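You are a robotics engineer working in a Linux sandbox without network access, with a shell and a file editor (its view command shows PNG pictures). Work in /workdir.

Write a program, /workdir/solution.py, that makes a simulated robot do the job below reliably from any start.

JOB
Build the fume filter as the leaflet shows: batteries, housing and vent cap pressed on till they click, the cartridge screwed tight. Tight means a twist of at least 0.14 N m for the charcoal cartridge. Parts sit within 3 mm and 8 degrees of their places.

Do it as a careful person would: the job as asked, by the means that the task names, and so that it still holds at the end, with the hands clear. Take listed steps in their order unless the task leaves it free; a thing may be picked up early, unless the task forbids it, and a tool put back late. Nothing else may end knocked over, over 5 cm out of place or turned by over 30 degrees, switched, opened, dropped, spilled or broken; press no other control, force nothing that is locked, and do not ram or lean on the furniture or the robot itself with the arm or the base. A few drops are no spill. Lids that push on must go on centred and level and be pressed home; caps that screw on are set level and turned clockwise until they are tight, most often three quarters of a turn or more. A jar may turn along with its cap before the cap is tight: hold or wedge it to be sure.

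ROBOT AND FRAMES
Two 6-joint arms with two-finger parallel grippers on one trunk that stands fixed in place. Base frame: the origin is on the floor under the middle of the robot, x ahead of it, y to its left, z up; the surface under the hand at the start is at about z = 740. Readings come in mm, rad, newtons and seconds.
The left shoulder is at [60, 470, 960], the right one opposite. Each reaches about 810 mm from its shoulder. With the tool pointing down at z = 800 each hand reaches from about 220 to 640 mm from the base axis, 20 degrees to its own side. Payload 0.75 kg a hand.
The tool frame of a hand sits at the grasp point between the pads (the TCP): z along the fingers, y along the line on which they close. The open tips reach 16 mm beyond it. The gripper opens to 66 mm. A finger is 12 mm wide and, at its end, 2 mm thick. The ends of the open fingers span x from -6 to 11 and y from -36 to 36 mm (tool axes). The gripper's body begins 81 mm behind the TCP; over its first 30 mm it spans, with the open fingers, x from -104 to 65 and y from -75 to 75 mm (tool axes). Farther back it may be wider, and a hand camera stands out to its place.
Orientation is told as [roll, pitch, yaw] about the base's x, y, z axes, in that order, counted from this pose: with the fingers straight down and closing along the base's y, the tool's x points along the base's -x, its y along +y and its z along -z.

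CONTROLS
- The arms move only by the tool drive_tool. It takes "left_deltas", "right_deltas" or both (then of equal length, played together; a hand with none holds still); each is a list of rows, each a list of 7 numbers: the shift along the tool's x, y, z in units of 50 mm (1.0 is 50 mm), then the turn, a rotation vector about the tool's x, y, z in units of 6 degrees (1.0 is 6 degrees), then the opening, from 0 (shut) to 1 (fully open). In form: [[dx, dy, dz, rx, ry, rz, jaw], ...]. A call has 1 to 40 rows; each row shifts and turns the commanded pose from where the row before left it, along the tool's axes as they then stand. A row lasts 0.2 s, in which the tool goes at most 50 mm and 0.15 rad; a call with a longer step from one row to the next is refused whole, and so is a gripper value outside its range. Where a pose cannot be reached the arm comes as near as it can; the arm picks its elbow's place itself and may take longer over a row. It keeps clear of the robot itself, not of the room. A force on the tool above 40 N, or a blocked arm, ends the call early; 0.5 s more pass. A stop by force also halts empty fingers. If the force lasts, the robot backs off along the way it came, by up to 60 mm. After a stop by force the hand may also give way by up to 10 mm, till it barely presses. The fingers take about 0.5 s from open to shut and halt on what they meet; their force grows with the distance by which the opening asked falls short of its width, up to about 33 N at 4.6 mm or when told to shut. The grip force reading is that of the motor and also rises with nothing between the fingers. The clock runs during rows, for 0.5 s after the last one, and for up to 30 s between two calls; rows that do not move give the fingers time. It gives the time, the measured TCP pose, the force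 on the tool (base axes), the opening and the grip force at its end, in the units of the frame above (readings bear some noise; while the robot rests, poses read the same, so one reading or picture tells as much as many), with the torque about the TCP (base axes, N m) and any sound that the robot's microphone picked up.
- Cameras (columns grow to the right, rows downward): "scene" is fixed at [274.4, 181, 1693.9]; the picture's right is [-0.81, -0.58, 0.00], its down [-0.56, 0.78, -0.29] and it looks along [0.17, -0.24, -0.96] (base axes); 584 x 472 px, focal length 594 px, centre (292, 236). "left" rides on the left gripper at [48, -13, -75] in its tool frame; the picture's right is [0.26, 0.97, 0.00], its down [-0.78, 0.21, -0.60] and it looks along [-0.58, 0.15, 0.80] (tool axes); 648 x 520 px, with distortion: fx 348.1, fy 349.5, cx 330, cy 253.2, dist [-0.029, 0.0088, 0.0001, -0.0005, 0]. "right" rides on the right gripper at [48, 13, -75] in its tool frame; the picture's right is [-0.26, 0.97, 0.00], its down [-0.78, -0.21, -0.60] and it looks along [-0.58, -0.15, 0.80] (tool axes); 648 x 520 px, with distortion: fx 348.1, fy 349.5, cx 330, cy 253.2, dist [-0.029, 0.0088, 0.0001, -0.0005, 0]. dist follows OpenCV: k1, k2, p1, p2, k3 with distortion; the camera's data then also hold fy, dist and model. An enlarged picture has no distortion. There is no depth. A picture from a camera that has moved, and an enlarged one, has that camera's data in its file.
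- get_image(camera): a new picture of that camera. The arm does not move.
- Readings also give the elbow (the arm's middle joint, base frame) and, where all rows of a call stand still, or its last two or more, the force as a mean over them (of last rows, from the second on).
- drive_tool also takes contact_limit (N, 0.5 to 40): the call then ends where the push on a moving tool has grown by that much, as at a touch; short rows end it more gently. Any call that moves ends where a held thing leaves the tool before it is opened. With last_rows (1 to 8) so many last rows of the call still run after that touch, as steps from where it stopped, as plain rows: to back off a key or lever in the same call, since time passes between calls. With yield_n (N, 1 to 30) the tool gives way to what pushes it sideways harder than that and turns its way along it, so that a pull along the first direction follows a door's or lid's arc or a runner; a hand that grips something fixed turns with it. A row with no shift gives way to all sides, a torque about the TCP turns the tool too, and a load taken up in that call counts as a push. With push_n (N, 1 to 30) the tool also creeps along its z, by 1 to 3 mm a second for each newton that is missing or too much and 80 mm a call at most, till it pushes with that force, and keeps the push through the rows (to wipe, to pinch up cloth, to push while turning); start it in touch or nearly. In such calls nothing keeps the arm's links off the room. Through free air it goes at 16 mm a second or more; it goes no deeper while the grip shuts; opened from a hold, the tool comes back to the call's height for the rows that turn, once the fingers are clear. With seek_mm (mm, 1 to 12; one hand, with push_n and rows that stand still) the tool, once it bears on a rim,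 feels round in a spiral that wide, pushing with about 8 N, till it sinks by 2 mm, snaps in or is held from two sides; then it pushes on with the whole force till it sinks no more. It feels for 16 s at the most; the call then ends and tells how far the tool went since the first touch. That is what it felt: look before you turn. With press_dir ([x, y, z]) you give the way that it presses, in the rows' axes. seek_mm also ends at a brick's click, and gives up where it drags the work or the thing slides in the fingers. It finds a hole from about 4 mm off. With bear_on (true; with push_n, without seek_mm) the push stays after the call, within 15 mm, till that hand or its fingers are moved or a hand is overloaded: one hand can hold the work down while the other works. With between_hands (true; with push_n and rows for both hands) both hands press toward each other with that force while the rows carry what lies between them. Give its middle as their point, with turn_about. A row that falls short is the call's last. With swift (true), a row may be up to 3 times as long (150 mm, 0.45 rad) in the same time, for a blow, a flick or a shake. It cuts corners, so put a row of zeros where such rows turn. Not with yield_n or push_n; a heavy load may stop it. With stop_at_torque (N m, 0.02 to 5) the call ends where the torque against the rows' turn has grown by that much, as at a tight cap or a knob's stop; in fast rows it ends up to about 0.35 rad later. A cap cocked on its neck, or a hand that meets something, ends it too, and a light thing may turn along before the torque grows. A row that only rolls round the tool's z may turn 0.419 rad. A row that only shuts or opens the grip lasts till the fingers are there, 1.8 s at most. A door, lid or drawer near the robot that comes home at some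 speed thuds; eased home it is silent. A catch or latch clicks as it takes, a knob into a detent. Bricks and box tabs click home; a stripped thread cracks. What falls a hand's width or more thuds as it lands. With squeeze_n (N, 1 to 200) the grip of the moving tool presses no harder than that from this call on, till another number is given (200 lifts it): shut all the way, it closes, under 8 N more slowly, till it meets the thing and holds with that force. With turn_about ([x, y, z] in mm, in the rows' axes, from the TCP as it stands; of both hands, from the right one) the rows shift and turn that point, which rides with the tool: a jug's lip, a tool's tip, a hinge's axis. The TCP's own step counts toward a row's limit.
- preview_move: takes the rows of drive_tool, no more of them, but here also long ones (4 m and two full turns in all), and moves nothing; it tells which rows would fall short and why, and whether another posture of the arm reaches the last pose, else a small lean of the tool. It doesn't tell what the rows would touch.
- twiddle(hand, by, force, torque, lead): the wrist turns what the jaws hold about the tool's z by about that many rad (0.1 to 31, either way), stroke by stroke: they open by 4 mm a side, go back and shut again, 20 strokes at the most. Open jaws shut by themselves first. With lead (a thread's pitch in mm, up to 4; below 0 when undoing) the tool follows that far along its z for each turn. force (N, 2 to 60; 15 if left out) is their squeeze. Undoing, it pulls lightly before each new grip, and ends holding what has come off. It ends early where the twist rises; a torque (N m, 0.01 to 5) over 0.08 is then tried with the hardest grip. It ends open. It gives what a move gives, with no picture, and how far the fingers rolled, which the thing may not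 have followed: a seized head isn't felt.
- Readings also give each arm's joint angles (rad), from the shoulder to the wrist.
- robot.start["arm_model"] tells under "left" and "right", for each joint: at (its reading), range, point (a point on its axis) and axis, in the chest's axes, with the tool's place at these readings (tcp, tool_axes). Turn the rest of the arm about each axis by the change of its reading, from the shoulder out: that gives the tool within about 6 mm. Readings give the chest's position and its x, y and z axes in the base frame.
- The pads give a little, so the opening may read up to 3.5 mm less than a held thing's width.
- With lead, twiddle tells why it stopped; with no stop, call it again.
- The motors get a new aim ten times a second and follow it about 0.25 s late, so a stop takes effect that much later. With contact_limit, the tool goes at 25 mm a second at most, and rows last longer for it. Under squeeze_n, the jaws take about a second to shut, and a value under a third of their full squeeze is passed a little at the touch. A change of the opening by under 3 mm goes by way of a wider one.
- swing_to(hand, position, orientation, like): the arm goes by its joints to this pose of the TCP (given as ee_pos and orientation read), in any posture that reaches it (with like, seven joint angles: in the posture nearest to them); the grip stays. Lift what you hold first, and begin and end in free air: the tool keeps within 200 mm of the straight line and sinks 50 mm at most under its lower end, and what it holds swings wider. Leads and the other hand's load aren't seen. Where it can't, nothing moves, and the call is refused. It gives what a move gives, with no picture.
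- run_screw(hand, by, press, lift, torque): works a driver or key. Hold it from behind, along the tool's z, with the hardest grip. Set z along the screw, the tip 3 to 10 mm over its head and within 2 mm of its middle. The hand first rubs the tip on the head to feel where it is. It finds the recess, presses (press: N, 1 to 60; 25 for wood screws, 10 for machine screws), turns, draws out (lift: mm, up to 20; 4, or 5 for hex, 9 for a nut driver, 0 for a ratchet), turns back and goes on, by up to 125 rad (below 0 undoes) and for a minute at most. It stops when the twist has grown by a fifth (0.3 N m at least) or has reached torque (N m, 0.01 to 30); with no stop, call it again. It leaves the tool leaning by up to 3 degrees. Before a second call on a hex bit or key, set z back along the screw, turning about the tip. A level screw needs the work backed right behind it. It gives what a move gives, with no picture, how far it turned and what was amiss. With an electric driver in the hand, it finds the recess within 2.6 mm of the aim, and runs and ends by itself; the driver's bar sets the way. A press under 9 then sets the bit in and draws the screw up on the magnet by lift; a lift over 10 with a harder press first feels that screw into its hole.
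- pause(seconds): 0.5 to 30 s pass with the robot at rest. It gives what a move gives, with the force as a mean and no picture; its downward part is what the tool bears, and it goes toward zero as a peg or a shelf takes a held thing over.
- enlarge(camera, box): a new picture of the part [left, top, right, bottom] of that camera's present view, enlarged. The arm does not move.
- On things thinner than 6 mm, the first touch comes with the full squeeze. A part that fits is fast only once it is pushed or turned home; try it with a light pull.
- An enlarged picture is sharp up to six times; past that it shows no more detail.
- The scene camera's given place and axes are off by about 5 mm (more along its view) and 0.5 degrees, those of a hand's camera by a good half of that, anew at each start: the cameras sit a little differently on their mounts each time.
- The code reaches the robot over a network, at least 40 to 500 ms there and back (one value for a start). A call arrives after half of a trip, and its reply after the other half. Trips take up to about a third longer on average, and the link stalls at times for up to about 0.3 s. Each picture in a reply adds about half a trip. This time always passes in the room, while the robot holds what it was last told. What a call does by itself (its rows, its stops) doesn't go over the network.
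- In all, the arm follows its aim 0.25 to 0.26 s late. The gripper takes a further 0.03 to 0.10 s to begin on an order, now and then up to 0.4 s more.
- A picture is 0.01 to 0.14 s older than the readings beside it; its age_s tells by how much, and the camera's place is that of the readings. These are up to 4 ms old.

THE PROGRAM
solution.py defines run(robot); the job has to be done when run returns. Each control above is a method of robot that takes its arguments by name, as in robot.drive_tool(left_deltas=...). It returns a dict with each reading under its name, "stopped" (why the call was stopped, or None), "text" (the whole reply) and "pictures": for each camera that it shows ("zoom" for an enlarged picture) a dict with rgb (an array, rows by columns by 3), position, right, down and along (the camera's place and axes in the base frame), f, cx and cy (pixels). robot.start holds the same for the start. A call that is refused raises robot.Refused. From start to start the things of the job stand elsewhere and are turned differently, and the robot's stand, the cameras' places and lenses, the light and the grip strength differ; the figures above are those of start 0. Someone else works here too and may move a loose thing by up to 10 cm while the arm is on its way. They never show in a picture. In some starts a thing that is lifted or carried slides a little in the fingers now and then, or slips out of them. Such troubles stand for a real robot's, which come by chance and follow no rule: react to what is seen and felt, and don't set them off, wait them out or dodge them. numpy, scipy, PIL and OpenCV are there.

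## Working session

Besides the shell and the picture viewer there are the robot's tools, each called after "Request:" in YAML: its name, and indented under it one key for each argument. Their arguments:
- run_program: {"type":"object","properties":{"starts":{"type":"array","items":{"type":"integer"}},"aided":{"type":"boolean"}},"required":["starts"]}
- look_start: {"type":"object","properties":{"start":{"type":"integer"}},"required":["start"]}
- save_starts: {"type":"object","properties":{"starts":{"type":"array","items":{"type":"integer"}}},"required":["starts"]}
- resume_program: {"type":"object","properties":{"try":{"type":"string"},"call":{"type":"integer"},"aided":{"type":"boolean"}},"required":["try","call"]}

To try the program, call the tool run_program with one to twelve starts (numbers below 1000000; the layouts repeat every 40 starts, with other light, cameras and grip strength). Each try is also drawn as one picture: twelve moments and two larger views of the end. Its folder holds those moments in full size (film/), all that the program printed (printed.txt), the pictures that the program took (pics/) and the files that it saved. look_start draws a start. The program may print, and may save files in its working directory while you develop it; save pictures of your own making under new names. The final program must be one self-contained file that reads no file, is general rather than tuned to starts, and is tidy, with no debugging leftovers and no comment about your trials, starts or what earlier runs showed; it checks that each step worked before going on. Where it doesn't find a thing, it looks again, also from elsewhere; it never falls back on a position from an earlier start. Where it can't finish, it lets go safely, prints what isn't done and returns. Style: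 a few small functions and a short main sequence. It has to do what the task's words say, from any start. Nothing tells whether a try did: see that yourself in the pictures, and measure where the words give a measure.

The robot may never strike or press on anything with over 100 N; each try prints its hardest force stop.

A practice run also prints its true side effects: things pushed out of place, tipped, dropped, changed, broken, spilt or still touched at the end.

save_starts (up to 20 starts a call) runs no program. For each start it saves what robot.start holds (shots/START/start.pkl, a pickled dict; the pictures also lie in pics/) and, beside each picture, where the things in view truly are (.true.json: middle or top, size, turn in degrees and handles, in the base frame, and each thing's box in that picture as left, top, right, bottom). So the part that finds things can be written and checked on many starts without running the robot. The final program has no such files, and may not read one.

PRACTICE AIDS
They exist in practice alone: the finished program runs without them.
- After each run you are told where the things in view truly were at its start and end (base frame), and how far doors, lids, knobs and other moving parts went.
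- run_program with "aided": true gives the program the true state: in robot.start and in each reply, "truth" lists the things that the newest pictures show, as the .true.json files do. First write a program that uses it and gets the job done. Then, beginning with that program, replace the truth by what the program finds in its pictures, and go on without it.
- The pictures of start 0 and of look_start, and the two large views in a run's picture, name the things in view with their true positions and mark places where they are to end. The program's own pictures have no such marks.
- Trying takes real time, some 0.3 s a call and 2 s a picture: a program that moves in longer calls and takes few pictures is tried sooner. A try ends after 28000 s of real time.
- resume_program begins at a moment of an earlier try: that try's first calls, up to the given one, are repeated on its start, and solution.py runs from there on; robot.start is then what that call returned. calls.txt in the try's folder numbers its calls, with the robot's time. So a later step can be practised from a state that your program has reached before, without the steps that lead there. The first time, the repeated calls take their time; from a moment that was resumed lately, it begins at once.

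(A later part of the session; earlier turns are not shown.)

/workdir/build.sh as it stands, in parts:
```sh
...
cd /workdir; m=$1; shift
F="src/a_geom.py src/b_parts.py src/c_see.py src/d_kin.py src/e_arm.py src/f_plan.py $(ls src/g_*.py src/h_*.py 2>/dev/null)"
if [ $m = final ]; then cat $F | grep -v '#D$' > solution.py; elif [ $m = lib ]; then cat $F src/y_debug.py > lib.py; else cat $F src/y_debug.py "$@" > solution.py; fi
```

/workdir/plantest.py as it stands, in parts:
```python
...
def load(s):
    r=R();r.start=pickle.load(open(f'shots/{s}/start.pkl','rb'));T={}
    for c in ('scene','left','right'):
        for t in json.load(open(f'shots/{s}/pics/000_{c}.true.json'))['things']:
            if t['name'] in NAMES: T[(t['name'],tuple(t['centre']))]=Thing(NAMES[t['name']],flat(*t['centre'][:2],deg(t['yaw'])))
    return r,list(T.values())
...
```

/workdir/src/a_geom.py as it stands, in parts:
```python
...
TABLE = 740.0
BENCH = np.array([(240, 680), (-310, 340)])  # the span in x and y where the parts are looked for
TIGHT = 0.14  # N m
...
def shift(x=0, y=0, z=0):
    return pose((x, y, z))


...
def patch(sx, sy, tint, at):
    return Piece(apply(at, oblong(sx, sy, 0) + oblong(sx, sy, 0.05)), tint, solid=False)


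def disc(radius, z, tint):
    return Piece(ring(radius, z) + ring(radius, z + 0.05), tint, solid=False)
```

```bash
cd /workdir && cat src/h_job.py; cat src/y_debug.py; cat src/exp5.py 2>/dev/null || cat exp5.py
```

```text
# ---------------------------------------------------------------- what the hand's camera tells

def best_fit(view, pieces, starts, prior, spread, blockers, **options):
    return max((refine(view, pieces, T, prior, spread, blockers, **options) for T in starts), key=lambda fit: fit[1])


def sight(arm, view, thing, blockers, reach):
    """Find a thing on the table near where the map has it, and correct the map and the arm's slack by it."""
    guess = inv(arm.tool @ arm.mount) @ thing.pose
    starts = [guess] + [T for _, T in slide(view, thing.pieces, guess, reach, blockers, 3 if reach > 30 else 1)]
    spread = [12, 12, 12, 0.05, 0.05, 0.1] if reach > 30 else [2, 2, 2, 0.01, 0.01, 0.015]
    T, score = best_fit(view, thing.pieces, starts, guess, spread, blockers)
    if thing.name == "vent cap":
        T, score = best_fit(view, thing.pieces, [T @ spin(deg(a)) for a in (0, -7.5, 7.5)], guess, spread[:5] + [1], blockers)
    DEBUG_draw(view, [(thing.pieces, T, blockers)], "see " + thing.name)  #D
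    if score < (0.5 if reach > 30 else 0.3):
        raise Trouble(f"the {thing.name} is not where it was")
    seen = arm.tool @ arm.mount @ T
    turned = thing.kind.sides == ROUND or abs(wrap(yaw_of(seen) - yaw_of(thing.pose))) > deg(8)
    tool = flat(0, 0, yaw_of(seen if turned else thing.pose)) @ inv(T) @ inv(arm.mount)
    before = thing.pose  #D
    thing.pose = flat(*(arm.read[:2, 3] - tool[:2, 3]), yaw_of(seen if turned else thing.pose))
    arm.fix(thing.pose @ inv(T) @ inv(arm.mount))
    print("      sight", thing.name, "%.2f" % score, "moved", show(inv(before) @ thing.pose), "slack", show(pose(arm.slack_place, arm.slack_axes)))  #D


def in_hand(arm, view, thing, hold):
    """Where a part now sits between the fingers. It can slide along the pads and turn about the line they close on."""
    pads = inv(hold) @ shift(z=PADS)
    axes = np.array([twist(pads @ untwist(v) @ inv(pads)) for v in np.eye(6) * 1e-3]).T * 1e3
    own = np.diag([0, 0, 0, 0, 0, 0.01 * (thing.kind.sides == ROUND)])
    tight, wide = (axes @ np.diag(np.square([mm, 0.3, mm, 0.006, rad, 0.006])) @ axes.T + own for mm, rad in ((0.7, 0.015), (6, 0.2)))
    guess, blockers = inv(arm.mount) @ hold, [arm.fingers()]
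    T, score = refine(view, thing.pieces, guess, guess, tight, blockers, (4, 3, 2, 2))
    if score < 0.92:
        starts = [guess] + [U for _, U in slide(view, thing.pieces, guess, 40, blockers, 2)]
        other = best_fit(view, thing.pieces, starts, guess, wide, blockers)
        T, score = other if other[1] > max(score + 0.1, 0.72) else (T, score)
    DEBUG_draw(view, [(thing.pieces, T, blockers)], "held " + thing.name)  #D
    print("      held", thing.name, "%.2f" % score, "change", show(inv(guess) @ T), "width", arm.width)  #D
    if score < 0.3 or arm.width < 15:
        raise Trouble(f"the {thing.name} is not in the hand")
    return arm.mount @ T


def miss(error):
    """Sideways millimetres and radians of an error in a part's pose."""
    return norm(error[:2, 3]), norm(turn_of(error))


# ---------------------------------------------------------------- taking and placing

def carry(arm, goal, things, load=np.zeros((0, 3))):
    """Lift the hand over what stands along its way, go to above the goal, and come down to it."""
    points = np.vstack([hand_points(OPEN), load])
    if norm(goal[:2, 3] - arm.tool[:2, 3]) < 25 and norm(turn_of(inv(goal) @ arm.tool)) < 0.2:
        return arm.move(goal)
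    trace = np.array([arm.chain.tool(q)[:2, 3] for q in arm.arc(goal)])
    top = max([0] + [thing.top for thing in things if norm(trace - thing.pose[:2, 3]).min() < thing.radius + 100])
    start, end = (shift(z=max(TABLE + top + 25 - apply(T, points)[:, 2].min(), 0)) @ T for T in (arm.tool, goal))
    if norm(start[:3, 3] - arm.tool[:3, 3]) > 1:
        arm.move(start, 20)
    arm.travel(arm.arc(end))
    if norm(end[:3, 3] - goal[:3, 3]) > 1:
        arm.move(goal, 20)


def park(arm, things):
    if norm(arm.tool[:3, 3] - arm.home[:3, 3]) > 40:
        carry(arm, arm.home, things)


def pick(grasp, thing, others):
    """Take a part from the table. Returns its pose in the tool's frame."""
    arm, grip = grasp.arm, grasp.grip
    thing.pose, over = grasp.start, thing.top - grip.tips + 7

    def goal(rise):
        return shift(z=rise) @ thing.pose @ inv(grasp.hold)

    arm.jaw = min(grip.width + (12 if grip.ledge else 20), OPEN)
    carry(arm, goal(over) @ shift(z=-30), [thing, *others])
    sight(arm, arm.view(), thing, [arm.fingers()], 70)
    for rise in (over, 4 * grip.ledge):
        for _ in range(4):
            arm.move(goal(rise), 8)
            sight(arm, arm.view(), thing, [arm.fingers()], 24)
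            error = inv(grasp.hold) @ inv(goal(rise)) @ arm.tool @ grasp.hold
            print("    pick", thing.name, rise, show(error))  #D
            if miss(error)[0] < 2 and miss(error)[1] < deg(2) and (rise or abs(error[2, 3]) < 2.5):
                break
    if grip.ledge:
        arm.follow(arm.line(goal(-2), 3), relax=False)
        arm.rest()
    offset = twist(inv(arm.tool) @ goal(0)) * (1, 0, 1, 0, 1, 0)
    arm.grip(0)
    arm.grip(0)
    print("    gripped", arm.width, arm.reply[arm.hand + "_grasp_force"])  #D
    if abs(arm.width + 1.2 - grip.width) > 3:
        raise Trouble(f"the fingers missed the {thing.name}")
    arm.move(shift(z=15) @ arm.tool)
    return in_hand(arm, arm.view(), thing, untwist(offset) @ grasp.hold)


def let_go(arm, rise):
    arm.rest()
    arm.grip(arm.width + 9)
    arm.move(shift(z=rise) @ arm.tool)


def set_down(arm, thing, hold, spot, others):
    """Stand a held part on the mat."""
    carry(arm, shift(z=12) @ spot @ inv(hold), others, apply(hold, thing.pieces[0].points))
    hold = in_hand(arm, arm.view(), thing, hold)
    arm.follow(arm.line(shift(z=-4) @ spot @ inv(hold), 4), relax=False)
    stands = arm.tool @ hold
    print("    set down", show(inv(spot) @ stands), arm.reply[arm.hand + "_contact_force"])  #D
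    if stands[2, 3] > TABLE + 9:
        raise Trouble(f"something lies where the {thing.name} was to stand")
    thing.pose = flat(*stands[:2, 3], yaw_of(stands))
    let_go(arm, 45)


def look(arm, thing, hold, base, seat, reach=20):
    """Take one picture of the held part and the assembly. Returns the part's pose in the hand."""
    view = arm.view()
    hold = in_hand(arm, view, thing, hold)
    sight(arm, view, base, [arm.fingers(), (thing.pieces, inv(arm.mount) @ hold, 1.0)], reach)
    print("    look", thing.name, show(inv(base.pose @ seat) @ arm.tool @ hold), arm.reply[arm.hand + "_contact_force"])  #D
    return hold


def line_up(arm, thing, hold, base, seat, others):
    """Bring a held part to just above its seat. Returns its pose in the hand.

    The housing hides what is under it, so it looks from the side and then goes by the readings.
    """
    def goal(rise, aside=0.0):
        return shift(z=rise) @ base.pose @ seat @ inv(hold) @ shift(y=aside)

    clear = max(base.top - seat[2, 3], thing.kind.entry) + 8
    aside = -48 * np.sign(arm.mount[1, 3]) * (thing.name == "housing")
    carry(arm, goal(clear, aside) @ shift(z=-20), [base, *others], apply(hold, thing.pieces[0].points))
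    hold = look(arm, thing, hold, base, seat, 70)
    if aside:
        arm.move(goal(clear, aside))
        hold = look(arm, thing, hold, base, seat)
    arm.move(goal(clear))
    for _ in range(6):
        arm.move(goal(thing.kind.entry + 4), 8)
        hold = hold if aside else look(arm, thing, hold, base, seat)
        error = miss(inv(base.pose @ seat) @ arm.tool @ hold)
        print("    line_up", show(inv(base.pose @ seat) @ arm.tool @ hold))  #D
        if error[0] < 0.8 and error[1] < deg(1.2):
            break
    return hold


def insert(arm, thing, hold, base, seat, others):
    """Lower a held part into its seat and, if it is one that clicks, press it till it does."""
    for _ in range(5):
        hold = line_up(arm, thing, hold, base, seat, others)
        arm.sounds = ""
        arm.follow(arm.line(shift(z=-1) @ base.pose @ seat @ inv(hold), 2.5), relax=False)
        print("    DOWN", thing.name, show(inv(base.pose @ seat) @ arm.tool @ hold), arm.reply[arm.hand + "_contact_force"], arm.sounds)  #D
        if thing.name != "housing":
            hold = look(arm, thing, hold, base, seat)
        if (inv(base.pose @ seat) @ arm.tool @ hold)[2, 3] < thing.kind.inside:
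            for force in np.arange(3, thing.kind.press + 1, 3):
                if "snap" in arm.sounds or not arm.push([force]):
                    break
                print("    force", force, show(inv(base.pose @ seat) @ arm.tool @ hold), arm.reply[arm.hand + "_contact_force"], arm.sounds)  #D
            if "snap" in arm.sounds or not thing.kind.press:
                return hold
        print("    MISSED")  #D
        arm.move(shift(z=thing.kind.entry + 8) @ arm.tool)
    raise Trouble(f"the {thing.name} does not go in")


def stroke(arm):
    """Push down on the gripped cartridge and turn it clockwise as far as the wrist goes. Returns whether it is tight."""
    arm.follow(arm.line(shift(z=-3) @ arm.tool, 3), relax=False)
    q, clockwise, twists = arm.pushing(10), np.r_[np.zeros(5), arm.chain.sense], [0.0]
    while q @ clockwise < WRIST and twists[-1] < 3 * TIGHT and sum(t > 2 * TIGHT for t in twists) < 10:
        step = 0.05 if twists[-1] > TIGHT else 0.25
        arm.command([q + step * share * clockwise for share in (0.5, 1, 1)])
        q += step * clockwise
        twists.append(-np.dot(arm.reply[arm.hand + "_wrist_torque"], arm.read[:3, 2]))
    print("    twists", " ".join("%.2f" % t for t in twists), arm.reply[arm.hand + "_contact_force"], arm.width)  #D
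    return max(twists) > 2 * TIGHT


def screw(arm, thing, hold, base, seat):
    """Screw the cartridge, which the hand holds on the neck, down till it is tight."""
    middle = shift(*-hold[:2, 3]) @ hold
    for _ in range(6):
        tight = stroke(arm)
        arm.rest()
        hold = look(arm, thing, hold, base, seat)
        if tight:
            return hold
        stands = base.pose @ seat @ shift(z=(inv(base.pose @ seat) @ arm.tool @ hold)[2, 3])
        arm.grip(OPEN)
        q = arm.joints(stands @ inv(middle))
        arm.travel([np.r_[q[:5], a] for a in np.linspace(arm.chain.joints(arm.read)[5], -WRIST * arm.chain.sense, 40)])
        hold = pose((inv(arm.tool) @ stands)[:3, 3] * (1, 0, 1), middle[:3, :3])
        arm.grip(0)
        arm.grip(0)
    raise Trouble("the cartridge does not tighten")


import pickle, time
np.set_printoptions(precision=1, suppress=True, linewidth=200)
KNOWN = ("clock", "left_", "right_", "chest", "left joints", "right joints", "stops so far")
LOG = []
def DEBUG_reply(arm):
    extra = [l for l in arm.reply["text"].split("\n") if not l.startswith(KNOWN)]
    if extra and arm.reply["clock"] > 0: print("      >>", arm.reply["clock"], arm.hand, extra)
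def DEBUG_draw(view, items, name):
    im = view.rgb.astype("u1")
    for pieces, T, blockers in items:
        o = Outline(view, pieces, T, blockers)
        if len(o.points) == 0: continue
        off, q = match(view, o, 2)
        for p, f, w in zip(o.pixels, off, q):
            cv2.circle(im, tuple(int(x) for x in np.rint(p)), 1, (0, 255, 255) if w > 0 and abs(f) < 1.3 else (255, 0, 0), -1)
    LOG.append(name)
    print("  #%d" % len(LOG), end="")
    pickle.dump((dict(rgb=cv2.imencode(".png", view.rgb.astype("u1"))[1], focal=view.focal, centre=view.centre, bend=view.bend, pose=view.pose),
                 [([(p.points, p.tint, p.solid) for p in pieces], T, [([(p.points, p.tint, p.solid) for p in b], U, m) for b, U, m in bl]) for pieces, T, bl in items]), open("e%03d.pkl" % len(LOG), "wb"))
    cv2.imwrite("d%03d_%s.jpg" % (len(LOG), name.replace(" ", "_")), im[..., ::-1])
def show(T):
    v = twist(T); return "[%.1f %.1f %.1f | %.1f %.1f %.1f]" % (*v[:3], *np.degrees(v[3:]))
def desc(g):
    if g.arm is None: return 'NONE'
    lean=np.degrees(np.arcsin(g.hold[0,2]));q=[g.arm.joints(T@inv(g.hold))[2] for T in (g.start,g.end)]
    return '%.1f%s%d/%d(%.1f,%.1f)'%(g.cost,g.arm.hand[0].upper(),round(-lean),g.grip.width,*q)
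NAMES={'filter chassis':'chassis','filter fan':'fan','battery pack':'battery','filter housing':'housing','charcoal cartridge':'cartridge','dust filter':'dust filter','vent cap':'vent cap'}
class Counted:
    def __init__(s, robot, n=0): s.r, s.n, s.start, s.Refused = robot, n, robot.start, robot.Refused
    def __getattr__(s, k):
        f = getattr(s.r, k)
        def g(**kw):
            s.n += 1; return f(**kw)
        return g
def checkpoint(robot, arms, name, **state):
    for a in arms: a.robot = None
    pickle.dump((robot.n, [dict(a.__dict__, chain=(a.chain.shoulder, a.chain.sense)) for a in arms], state), open(name + ".pkl", "wb"))
    for a in arms: a.robot = robot
    print("CHECKPOINT", name, robot.n)
def restore(robot, path):
    n, ds, state = pickle.load(open(path, "rb")); robot = Counted(robot, n); arms = []
    for d in ds:
        a = Arm.__new__(Arm); a.__dict__.update(d); a.chain = Chain(*d["chain"]); a.robot = robot; arms.append(a)
    return robot, arms, state

def DEBUG_load(path):
    d, items = pickle.load(open(path, "rb")); A = d["pose"]
    v = View(dict(rgb=cv2.imdecode(d["rgb"], 1), f=d["focal"][0], fy=d["focal"][1], cx=d["centre"][0], cy=d["centre"][1], dist=d["bend"], position=A[:3, 3], right=A[:3, 0], down=A[:3, 1], along=A[:3, 2]))
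    P, T, bl = items[0]
    return v, [Piece(*p) for p in P], T, [([Piece(*p) for p in b], U, m) for b, U, m in bl]

def truth(robot, cam='scene'):
    return [t for t in robot.get_image(camera=cam)['truth'] if t['name'] in NAMES]
def tell(robot, cam):
    print('TRUTH', [(NAMES[t['name']], t['centre'], t['yaw'], t['tilt'], t['foot_top_z']) for t in truth(robot, cam)])
def zoom(robot, arm, P, half, tag):
    v=View(robot.start['pictures']['scene']);c=apply(inv(v.pose),P);u=v.project(c);w=half*v.focal[0]/c[2];u=np.clip(u,(w,w*.8),v.size-(w,w*.8))
    r=robot.enlarge(camera='scene',box=[int(x) for x in (u[0]-w,u[1]-w*.8,u[0]+w,u[1]+w*.8)]);cv2.imwrite(tag+'.jpg',r['pictures']['zoom']['rgb'][...,::-1])
def resurvey(robot,arms,base,loose):
    for a in arms: park(a,[base,*loose])
    T=[t for t in truth(robot) if t['foot_top_z'][0]<745]
    loose[:]=[Thing(NAMES[t['name']],flat(*t['centre'][:2],deg(t['yaw']))) for t in T if 'chassis' not in t['name']]
    t=[t for t in T if 'chassis' in t['name']][0];base.pose=flat(*t['centre'][:2],deg(t['yaw']))
def transfer(arms,g,t,others):
    for a in arms:
        if a is not g.arm: park(a,[t,*others])
    return pick(g,t,others)
def recover(robot,arms,base,loose,e):
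    print('TROUBLE',e)
    for a in arms:
        if a.jaw==0:
            tell(robot,a.hand)
            if a.width>15 and 'left the tool' not in str(e): raise e
            a.grip(OPEN);a.move(shift(z=50)@a.tool)
    resurvey(robot,arms,base,loose)
def mount(robot, arms, name, seat, base, loose):
    for _ in range(6):
      try:
        if name in('fan','cartridge') and awkwardness(arms,base,['fan','battery','housing'] if name=='fan' else [name])>(3 if name=='fan' else 1.2):
            g=better_place(arms,base,loose);print('PLAN move',desc(g));set_down(g.arm,base,transfer(arms,g,base,loose),g.end,loose);tell(robot,g.arm.hand)
        (c,g,direct),t=min(((route(arms,t,base.pose@seat,[u for u in loose if u is not t],base),t) for t in loose if t.name==name),key=lambda r:r[0][0]);others=[u for u in loose if u is not t];arm=g.arm
        print('PLAN',name,desc(g),direct,robot.n)
        s=inv(base.pose)@g.end
        hold=transfer(arms,g,t,[base,*others])
        if direct: return arm,t,insert(arm,t,hold,base,s,others),s
        set_down(arm,t,hold,g.end,[base,*others]);tell(robot,arm.hand)
      except Trouble as e: recover(robot,arms,base,loose,e)
def run(robot):
    robot=Counted(robot);arms=[Arm(robot,h) for h in HANDS]
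    for a in arms:
        print(a.calibrate(View(robot.start['pictures'][a.hand])),show(a.mount));park(a,[])
    base=Thing('chassis',None);loose=[];resurvey(robot,arms,base,loose)
    for name in list(KINDS)[1:5]:
        for seat in KINDS[name].seats:
            arm,t,hold,s=mount(robot,arms,name,seat,base,loose)
            loose.remove(t)
            if name=='cartridge':
                checkpoint(robot,arms,'cart',base=base.pose,loose=[(u.name,u.pose) for u in loose],hold=hold,s=s,hand=arm.hand)
                tell(robot,arm.hand);return
            let_go(arm,40);base.add(t,s);tell(robot,arm.hand)
```

```bash
cd /workdir && ls && cat sv2.py head7.py exp7.py exp9.py; cat log.sh m.sh; cat exp8.py
```

```text
an1.py
an3.py
build.sh
dimfit.py
dimfit2.py
exp1.py
exp2.py
exp3.py
exp4.py
exp5.py
exp6.py
exp7.py
exp8.py
exp9.py
fingfit.py
head7.py
kin0.py
lay.py
lay2.py
lib.py
log.sh
m.sh
mont.py
pics
plantest.py
runs
shots
solution.py
src
start0
sv1.py
sv2.py
tmp
from lib import *
import glob,json
def data():
    for f in sorted(glob.glob('runs/027_start*/out.pkl')):
        o=pickle.load(open(f,'rb'));yield f[5:16],View(o['zoom']),o['truth']
def things(T): return [Thing(NAMES[t['name']],flat(*t['centre'][:2],deg(t['yaw']))) for t in T if t['name'] in NAMES]
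if __name__=='__main__':
    R={}
    spots={'chassis':{'grey':[(x,y,10) for x in(-50,-20,0,20,50) for y in(-28,28)],'pcb':[(x,y,10) for x in(-55,-35,35,55) for y in(-12,0,12)]},
     'fan':{'frame':[(x,y,20) for x in(-16,16) for y in(-16,16)],'rim':ring(17,20),'blade':ring(12,20),'hub':ring(4,20)},
     'battery':{'green':[(x,y,22) for x in(-8,0,8) for y in(-14,14)],'label':[(x,0,22) for x in(-6,0,6)]},
     'housing':{'white':[(x,y,30) for x in(-60,-40,40,60) for y in(-20,20)]},'cartridge':{'top':ring(18,56),'mid':ring(8,50)},'dust filter':{'blue':ring(12,20)},'vent cap':{'rim':ring(22,25),'mid':ring(14,25)}}
    for n,v,T in data():
        x,y=np.meshgrid(np.arange(300,560,4.),np.arange(-130,170,4.));px=lambda P,F=np.eye(4):np.log(v.sample(v.smooth,v.project(apply(inv(v.pose)@F,P))[None])[0]+15)
        mat=np.median(px(np.c_[x.ravel(),y.ravel(),0*x.ravel()+740]),0);print(n,np.exp(mat)-15)
        for t in things(T):
            g=inv(v.pose)@t.pose;F,s=refine(v,t.pieces,slide(v,t.pieces,g,14)[0][1],g,[10,10,1,.01,.01,.02],reaches=(4,3,2,2))
            for k,P in spots[t.name].items(): R.setdefault(t.name+' '+k,[]).append(np.median(px(P,v.pose@F),0)-mat)
    np.set_printoptions(precision=2)
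    for k,a in R.items(): a=np.array(a);print(k,a.mean(0),'bright sd %.2f'%a.mean(1).std(),'chroma sd',(a-a.mean(1,keepdims=True)).std(0))

def truth(robot, cam='scene'):
    return [t for t in robot.get_image(camera=cam)['truth'] if t['name'] in NAMES]
def tell(robot, cam):
    print('TRUTH', [(NAMES[t['name']], t['centre'], t['yaw'], t['tilt'], t['foot_top_z']) for t in truth(robot, cam)])
def zoom(robot, arm, P, half, tag):
    v=View(robot.start['pictures']['scene']);c=apply(inv(v.pose),P);u=v.project(c);w=half*v.focal[0]/c[2];u=np.clip(u,(w,w*.8),v.size-(w,w*.8))
    r=robot.enlarge(camera='scene',box=[int(x) for x in (u[0]-w,u[1]-w*.8,u[0]+w,u[1]+w*.8)]);cv2.imwrite(tag+'.jpg',r['pictures']['zoom']['rgb'][...,::-1])
def resurvey(robot,arms,base,loose):
    for a in arms: park(a,[base,*loose])
    T=[t for t in truth(robot) if t['foot_top_z'][0]<745]
    loose[:]=[Thing(NAMES[t['name']],flat(*t['centre'][:2],deg(t['yaw']))) for t in T if 'chassis' not in t['name']]
    t=[t for t in T if 'chassis' in t['name']][0];base.pose=flat(*t['centre'][:2],deg(t['yaw']))
def transfer(arms,g,t,others):
    for a in arms:
        if a is not g.arm: park(a,[t,*others])
    return pick(g,t,others)
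def recover(robot,arms,base,loose,e):
    print('TROUBLE',e)
    for a in arms:
        if a.jaw==0:
            tell(robot,a.hand)
            if a.width>15 and 'left the tool' not in str(e): raise e
            a.grip(OPEN);a.move(shift(z=50)@a.tool)
    resurvey(robot,arms,base,loose)
def mount(robot, arms, name, seat, base, loose):
    for _ in range(6):
      try:
        if name in('fan','cartridge') and awkwardness(arms,base,['fan','battery','housing'] if name=='fan' else [name])>(3 if name=='fan' else 1.2):
            g=better_place(arms,base,loose);print('PLAN move',desc(g));set_down(g.arm,base,transfer(arms,g,base,loose),g.end,loose);tell(robot,g.arm.hand)
        (c,g,direct),t=min(((route(arms,t,base.pose@seat,[u for u in loose if u is not t],base),t) for t in loose if t.name==name),key=lambda r:r[0][0]);others=[u for u in loose if u is not t];arm=g.arm
        print('PLAN',name,desc(g),direct,robot.n)
        s=inv(base.pose)@g.end
        hold=transfer(arms,g,t,[base,*others])
        if direct: return arm,t,insert(arm,t,hold,base,s,others),s
        set_down(arm,t,hold,g.end,[base,*others]);tell(robot,arm.hand)
      except Trouble as e: recover(robot,arms,base,loose,e)
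def brief(robot,arm):
    print('   T',[(NAMES[t['name']][:4],t['centre'],t['yaw'],t['tilt'],t['foot_top_z'][0]) for t in truth(robot,arm.hand) if NAMES[t['name']] in('chassis','housing','cartridge')])
def state(arm,tag=''):
    r=arm.reply;print('  ',tag,r[arm.hand+'_ee_pos'],r[arm.hand+'_contact_force'],r[arm.hand+'_wrist_torque'],arm.width)
def setup(robot,path='/workdir/runs/011_start13/cart.pkl'):
    robot,arms,st=restore(robot,path)
    arm=arms[HANDS.index(st['hand'])]
    base=Thing('chassis',st['base']);loose=[Thing(*u) for u in st['loose']]
    for n in ('fan','battery','housing'):
        for s in KINDS[n].seats: base.add(Thing(n,None),s)
    return robot,arms,arm,base,loose,Thing('cartridge',None),st['s']@shift(z=1),st['hold']

def truth(robot, cam='scene'):
    return [t for t in robot.get_image(camera=cam)['truth'] if t['name'] in NAMES]
def tell(robot, cam):
    print('TRUTH', [(NAMES[t['name']], t['centre'], t['yaw'], t['tilt'], t['foot_top_z']) for t in truth(robot, cam)])
def zoom(robot, arm, P, half, tag):
    v=View(robot.start['pictures']['scene']);c=apply(inv(v.pose),P);u=v.project(c);w=half*v.focal[0]/c[2];u=np.clip(u,(w,w*.8),v.size-(w,w*.8))
    r=robot.enlarge(camera='scene',box=[int(x) for x in (u[0]-w,u[1]-w*.8,u[0]+w,u[1]+w*.8)]);cv2.imwrite(tag+'.jpg',r['pictures']['zoom']['rgb'][...,::-1])
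def resurvey(robot,arms,base,loose):
    for a in arms: park(a,[base,*loose])
    T=[t for t in truth(robot) if t['foot_top_z'][0]<745]
    loose[:]=[Thing(NAMES[t['name']],flat(*t['centre'][:2],deg(t['yaw']))) for t in T if 'chassis' not in t['name']]
    t=[t for t in T if 'chassis' in t['name']][0];base.pose=flat(*t['centre'][:2],deg(t['yaw']))
def transfer(arms,g,t,others):
    for a in arms:
        if a is not g.arm: park(a,[t,*others])
    return pick(g,t,others)
def recover(robot,arms,base,loose,e):
    print('TROUBLE',e)
    for a in arms:
        if a.jaw==0:
            tell(robot,a.hand)
            if a.width>15 and 'left the tool' not in str(e): raise e
            a.grip(OPEN);a.move(shift(z=50)@a.tool)
    resurvey(robot,arms,base,loose)
def mount(robot, arms, name, seat, base, loose):
    for _ in range(6):
      try:
        if name in('fan','cartridge') and awkwardness(arms,base,['fan','battery','housing'] if name=='fan' else [name])>(3 if name=='fan' else 1.2):
            g=better_place(arms,base,loose);print('PLAN move',desc(g));set_down(g.arm,base,transfer(arms,g,base,loose),g.end,loose);tell(robot,g.arm.hand)
        (c,g,direct),t=min(((route(arms,t,base.pose@seat,[u for u in loose if u is not t],base),t) for t in loose if t.name==name),key=lambda r:r[0][0]);others=[u for u in loose if u is not t];arm=g.arm
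        print('PLAN',name,desc(g),direct,robot.n)
        s=inv(base.pose)@g.end
        hold=transfer(arms,g,t,[base,*others])
        if direct: return arm,t,insert(arm,t,hold,base,s,others),s
        set_down(arm,t,hold,g.end,[base,*others]);tell(robot,arm.hand)
      except Trouble as e: recover(robot,arms,base,loose,e)
def run(robot):
    robot,arms,st=restore(robot,'/workdir/runs/011_start13/cart.pkl')
    arm=arms[HANDS.index(st['hand'])]
    base=Thing('chassis',st['base']);loose=[Thing(*u) for u in st['loose']]
    for n in ('fan','battery','housing'):
        for s in KINDS[n].seats: base.add(Thing(n,None),s)
    t=Thing('cartridge',None);s=st['s']@shift(z=1)
    screw(arm,t,st['hold'],base,s);let_go(arm,45);base.add(t,s);tell(robot,arm.hand)
    for name in list(KINDS)[5:]:
        checkpoint(robot,arms,name.replace(' ','_'),base=base.pose,loose=[(u.name,u.pose) for u in loose])
        arm,t,hold,s=mount(robot,arms,name,KINDS[name].seats[0],base,loose)
        loose.remove(t);let_go(arm,40);base.add(t,s);tell(robot,arm.hand)
    for a in arms: park(a,[base])
    tell(robot,'scene')
def run(robot):
    arms=[Arm(robot,h) for h in HANDS];out={}
    for a in arms:
        a.calibrate(View(robot.start['pictures'][a.hand]));park(a,[]);print(a.home[:3,3])
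    r=robot.get_image(camera='scene');out['scene']=r['pictures']['scene'];out['truth']=r['truth'];v=View(out['scene'])
    u=v.project(apply(inv(v.pose),[(x,y,z) for x in BENCH[0] for y in BENCH[1] for z in(740,800)])).clip(0,v.size-1)
    out['zoom']=robot.enlarge(camera='scene',box=[int(x) for x in(*u.min(0),*u.max(0))])['pictures']['zoom'];print(out['zoom']['rgb'].shape,out['zoom']['f']/v.focal[0])
    for a in arms:
        carry(a,pose((330,-100*a.chain.sense,960),turn((0,deg(25),0))@DOWN),[])
        r=robot.get_image(camera=a.hand);out[a.hand]=r['pictures'][a.hand];out[a.hand+'_pose']=a.tool@a.mount;out[a.hand+'_mount']=a.mount
        park(a,[])
    pickle.dump(out,open('out.pkl','wb'))
#!/bin/bash
# log.sh run [pattern]: compact log
grep -E "${2:-PLAN|TROUBLE|TRUTH|force|>>|Error|CHECK|DONE}" /workdir/runs/$1/printed.txt | cut -c1-${3:-200}
#!/bin/bash
# m.sh run cols scale pattern...
d=$1; c=$2; s=$3; shift 3; f=""
for p in "$@"; do f="$f $(ls runs/$d/$p)"; done
python3 mont.py tmp/a.png $c $s $f
def run(robot):
    robot,arms,arm,base,loose,t,s,hold=setup(robot)
    cw=np.r_[np.zeros(5),arm.chain.sense];middle=shift(*-hold[:2,3])@hold
    arm.drive([arm.aim]*5,squeeze_n=7);arm.rest();state(arm)
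    for n in range(4):
        q=arm.chain.joints(arm.read)+arm.sag;tw=[0]
        while q@cw<WRIST and tw[-1]<0.42 and sum(x>0.16 for x in tw)<8:
            step=0.05 if tw[-1]>0.14 else 0.3
            arm.command([q+step*a*cw for a in(.5,1,1)]);q+=step*cw
            tw.append(-np.dot(arm.reply[arm.hand+"_wrist_torque"],arm.read[:3,2]))
        print(' '.join('%.2f'%x for x in tw),arm.reply['right_grasp_force']);state(arm);brief(robot,arm)
        hold=look(arm,t,hold,base,s)
        if sum(x>0.16 for x in tw)>=8: break
        stands = base.pose @ s @ shift(z=(inv(base.pose @ s) @ arm.tool @ hold)[2, 3])
        arm.grip(OPEN)
        q = arm.joints(stands @ inv(middle))
        arm.travel([np.r_[q[:5], a] for a in np.linspace(arm.chain.joints(arm.read)[5], -WRIST * arm.chain.sense, 40)])
        hold = pose((inv(arm.tool) @ stands)[:3, 3] * (1, 0, 1), middle[:3, :3]);print('off',(inv(arm.tool) @ stands)[:3, 3])
        arm.grip(0);arm.grip(0)
    arm.drive([arm.aim]*5,squeeze_n=16);tw=[0]
    while len(tw)<12 and tw[-1]<0.42:
        q+=0.05*cw;arm.command([q]*2);tw.append(-np.dot(arm.reply[arm.hand+"_wrist_torque"],arm.read[:3,2]))
    print(' '.join('%.2f'%x for x in tw),arm.reply['right_grasp_force']);state(arm);brief(robot,arm)
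    arm.grip(OPEN);brief(robot,arm)
```

View /workdir/start0/pics/000_scene.png

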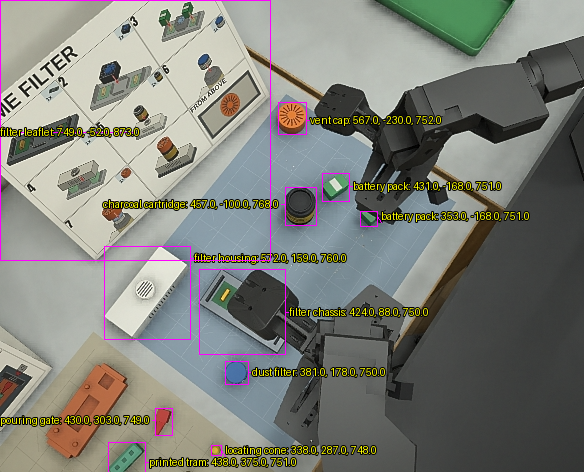

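```bash
cd /workdir && cat mont.py && python3 - <<'E'
import pickle,glob,cv2
for i,f in enumerate(sorted(glob.glob('runs/027_start*/out.pkl'))):
    o=pickle.load(open(f,'rb'));cv2.imwrite('tmp/z%d.png'%i,o['zoom']['rgb'][...,::-1])
print(o['truth'][0])
E
python3 mont.py tmp/a.png 3 0.9 tmp/z[0-8].png
```

```text
import sys
from PIL import Image, ImageDraw
def mont(files,out,cols=2,scale=1.0,label=True):
    ims=[Image.open(f).convert('RGB') for f in files]
    w=max(i.width for i in ims);h=max(i.height for i in ims)
    w=int(w*scale);h=int(h*scale)
    rows=(len(ims)+cols-1)//cols
    M=Image.new('RGB',(w*cols,h*rows))
    for k,i in enumerate(ims):
        i=i.resize((int(i.width*scale),int(i.height*scale)),Image.LANCZOS)
        if label: ImageDraw.Draw(i).text((3,3),'/'.join(files[k].split('/')[-3:]),fill=(255,255,0))
        M.paste(i,((k%cols)*w,(k//cols)*h))
    M.save(out)
if __name__=='__main__':
    mont(sys.argv[4:],sys.argv[1],int(sys.argv[2]),float(sys.argv[3]))
{'name': 'filter chassis', 'centre': [341.0, 7.0, 750.0], 'size': [152.0, 68.0, 21.0], 'yaw': -2.0, 'tilt': 0, 'foot_top_z': [740.0, 761.0]}
```

View /workdir/tmp/a.png

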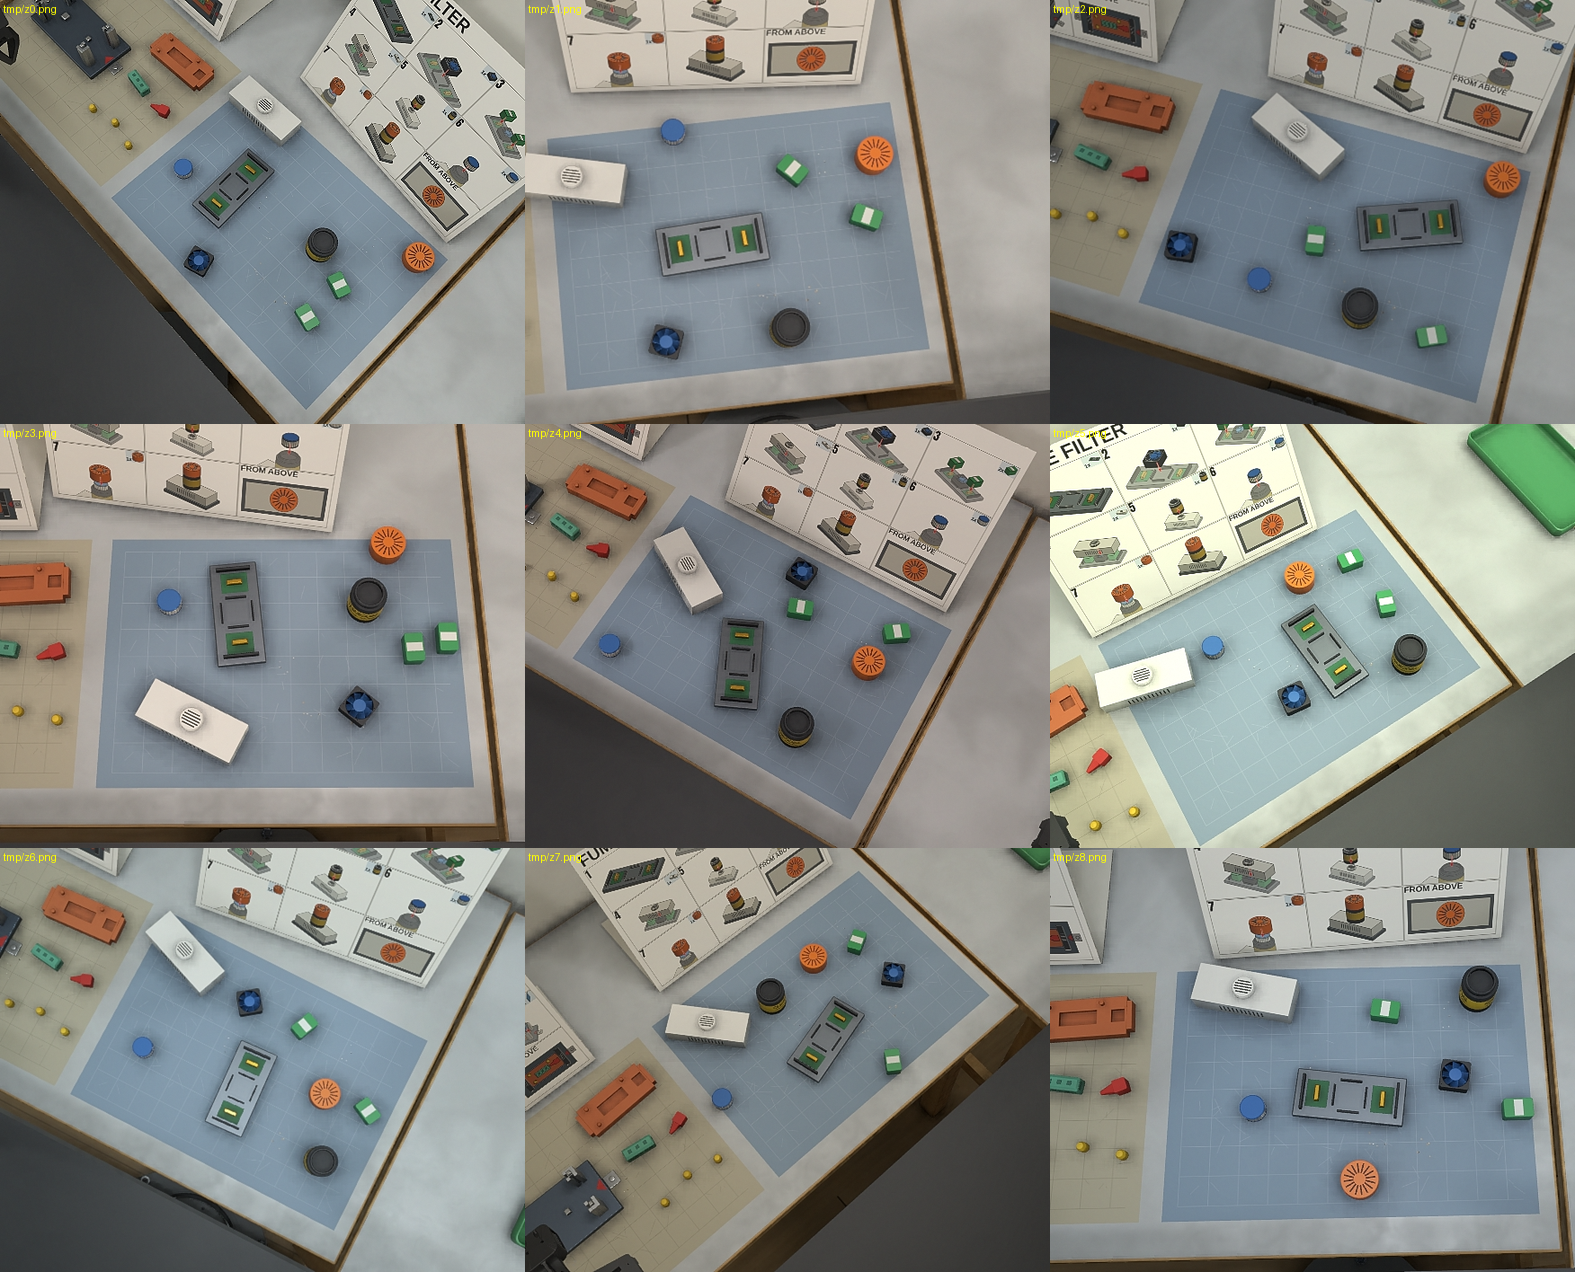

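```bash
cd /workdir && python3 - <<'E'
import re
p='src/a_geom.py';s=open(p).read()
s=s.replace("(-310, 340)","(-330, 390)")
s=s.rstrip()+'''

# The faces that a part shows from above. Here the tint is a colour: log red, green and blue, less the mat's.
WHITE, SKY = (0.48, 0.37, 0.27), (-0.52, -0.23, 0.06)
FACES = {
    "chassis": [patch(152, 68, (-0.06, -0.12, -0.16), shift(z=10)),
                *(patch(30, 38, (-0.62, -0.31, -0.66), shift(x, 0, 10.1)) for x in (-45, 45))],
    "fan": [patch(42, 42, (-0.8, -0.78, -0.72), shift(z=20)), disc(8.4, 20, SKY)],
    "battery": [patch(26, 40, (-0.41, 0.08, -0.4), shift(z=22)), patch(22, 12, WHITE, shift(z=22))],
    "housing": [patch(140, 56, WHITE, shift(z=30.2))],
    "cartridge": [disc(25, 52, (-0.7, -0.79, -0.85))],
    "dust filter": [disc(17, 20, SKY)],
    "vent cap": [disc(25, 25, (0.42, -0.16, -0.75))],
}
'''
open(p,'w').write(s)
E
grep -n "SHAPES" src/*.py | head; wc -l src/a_geom.py src/b_parts.py; tail -30 src/a_geom.py | head -20
```

```text
src/b_parts.py:33:SHAPES = {
src/f_plan.py:42:        self.pieces, self.grips, self.top = list(SHAPES[name]), self.kind.grips, self.kind.size[2]
 173 src/a_geom.py
  41 src/b_parts.py
 214 total
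def block(sx, sy, z0, z1, tint=PLAIN, at=np.eye(4), bevel=0.0, corner=0.0):
    points = oblong(sx, sy, z0, corner) + oblong(sx, sy, z1 - bevel, corner)
    if bevel:
        points += oblong(sx - 2 * bevel, sy - 2 * bevel, z1, corner)
    return Piece(apply(at, points), tint)


def drum(radius, z0, z1, tint=PLAIN, bevel=0.0):
    return Piece(ring(radius, z0) + ring(radius, z1 - bevel) + (ring(radius - bevel, z1) if bevel else []), tint)


def patch(sx, sy, tint, at):
    return Piece(apply(at, oblong(sx, sy, 0) + oblong(sx, sy, 0.05)), tint, solid=False)


def disc(radius, z, tint):
    return Piece(ring(radius, z) + ring(radius, z + 0.05), tint, solid=False)

# The faces that a part shows from above. Here the tint is a colour: log red, green and blue, less the mat's.
WHITE, SKY = (0.48, 0.37, 0.27), (-0.52, -0.23, 0.06)
```

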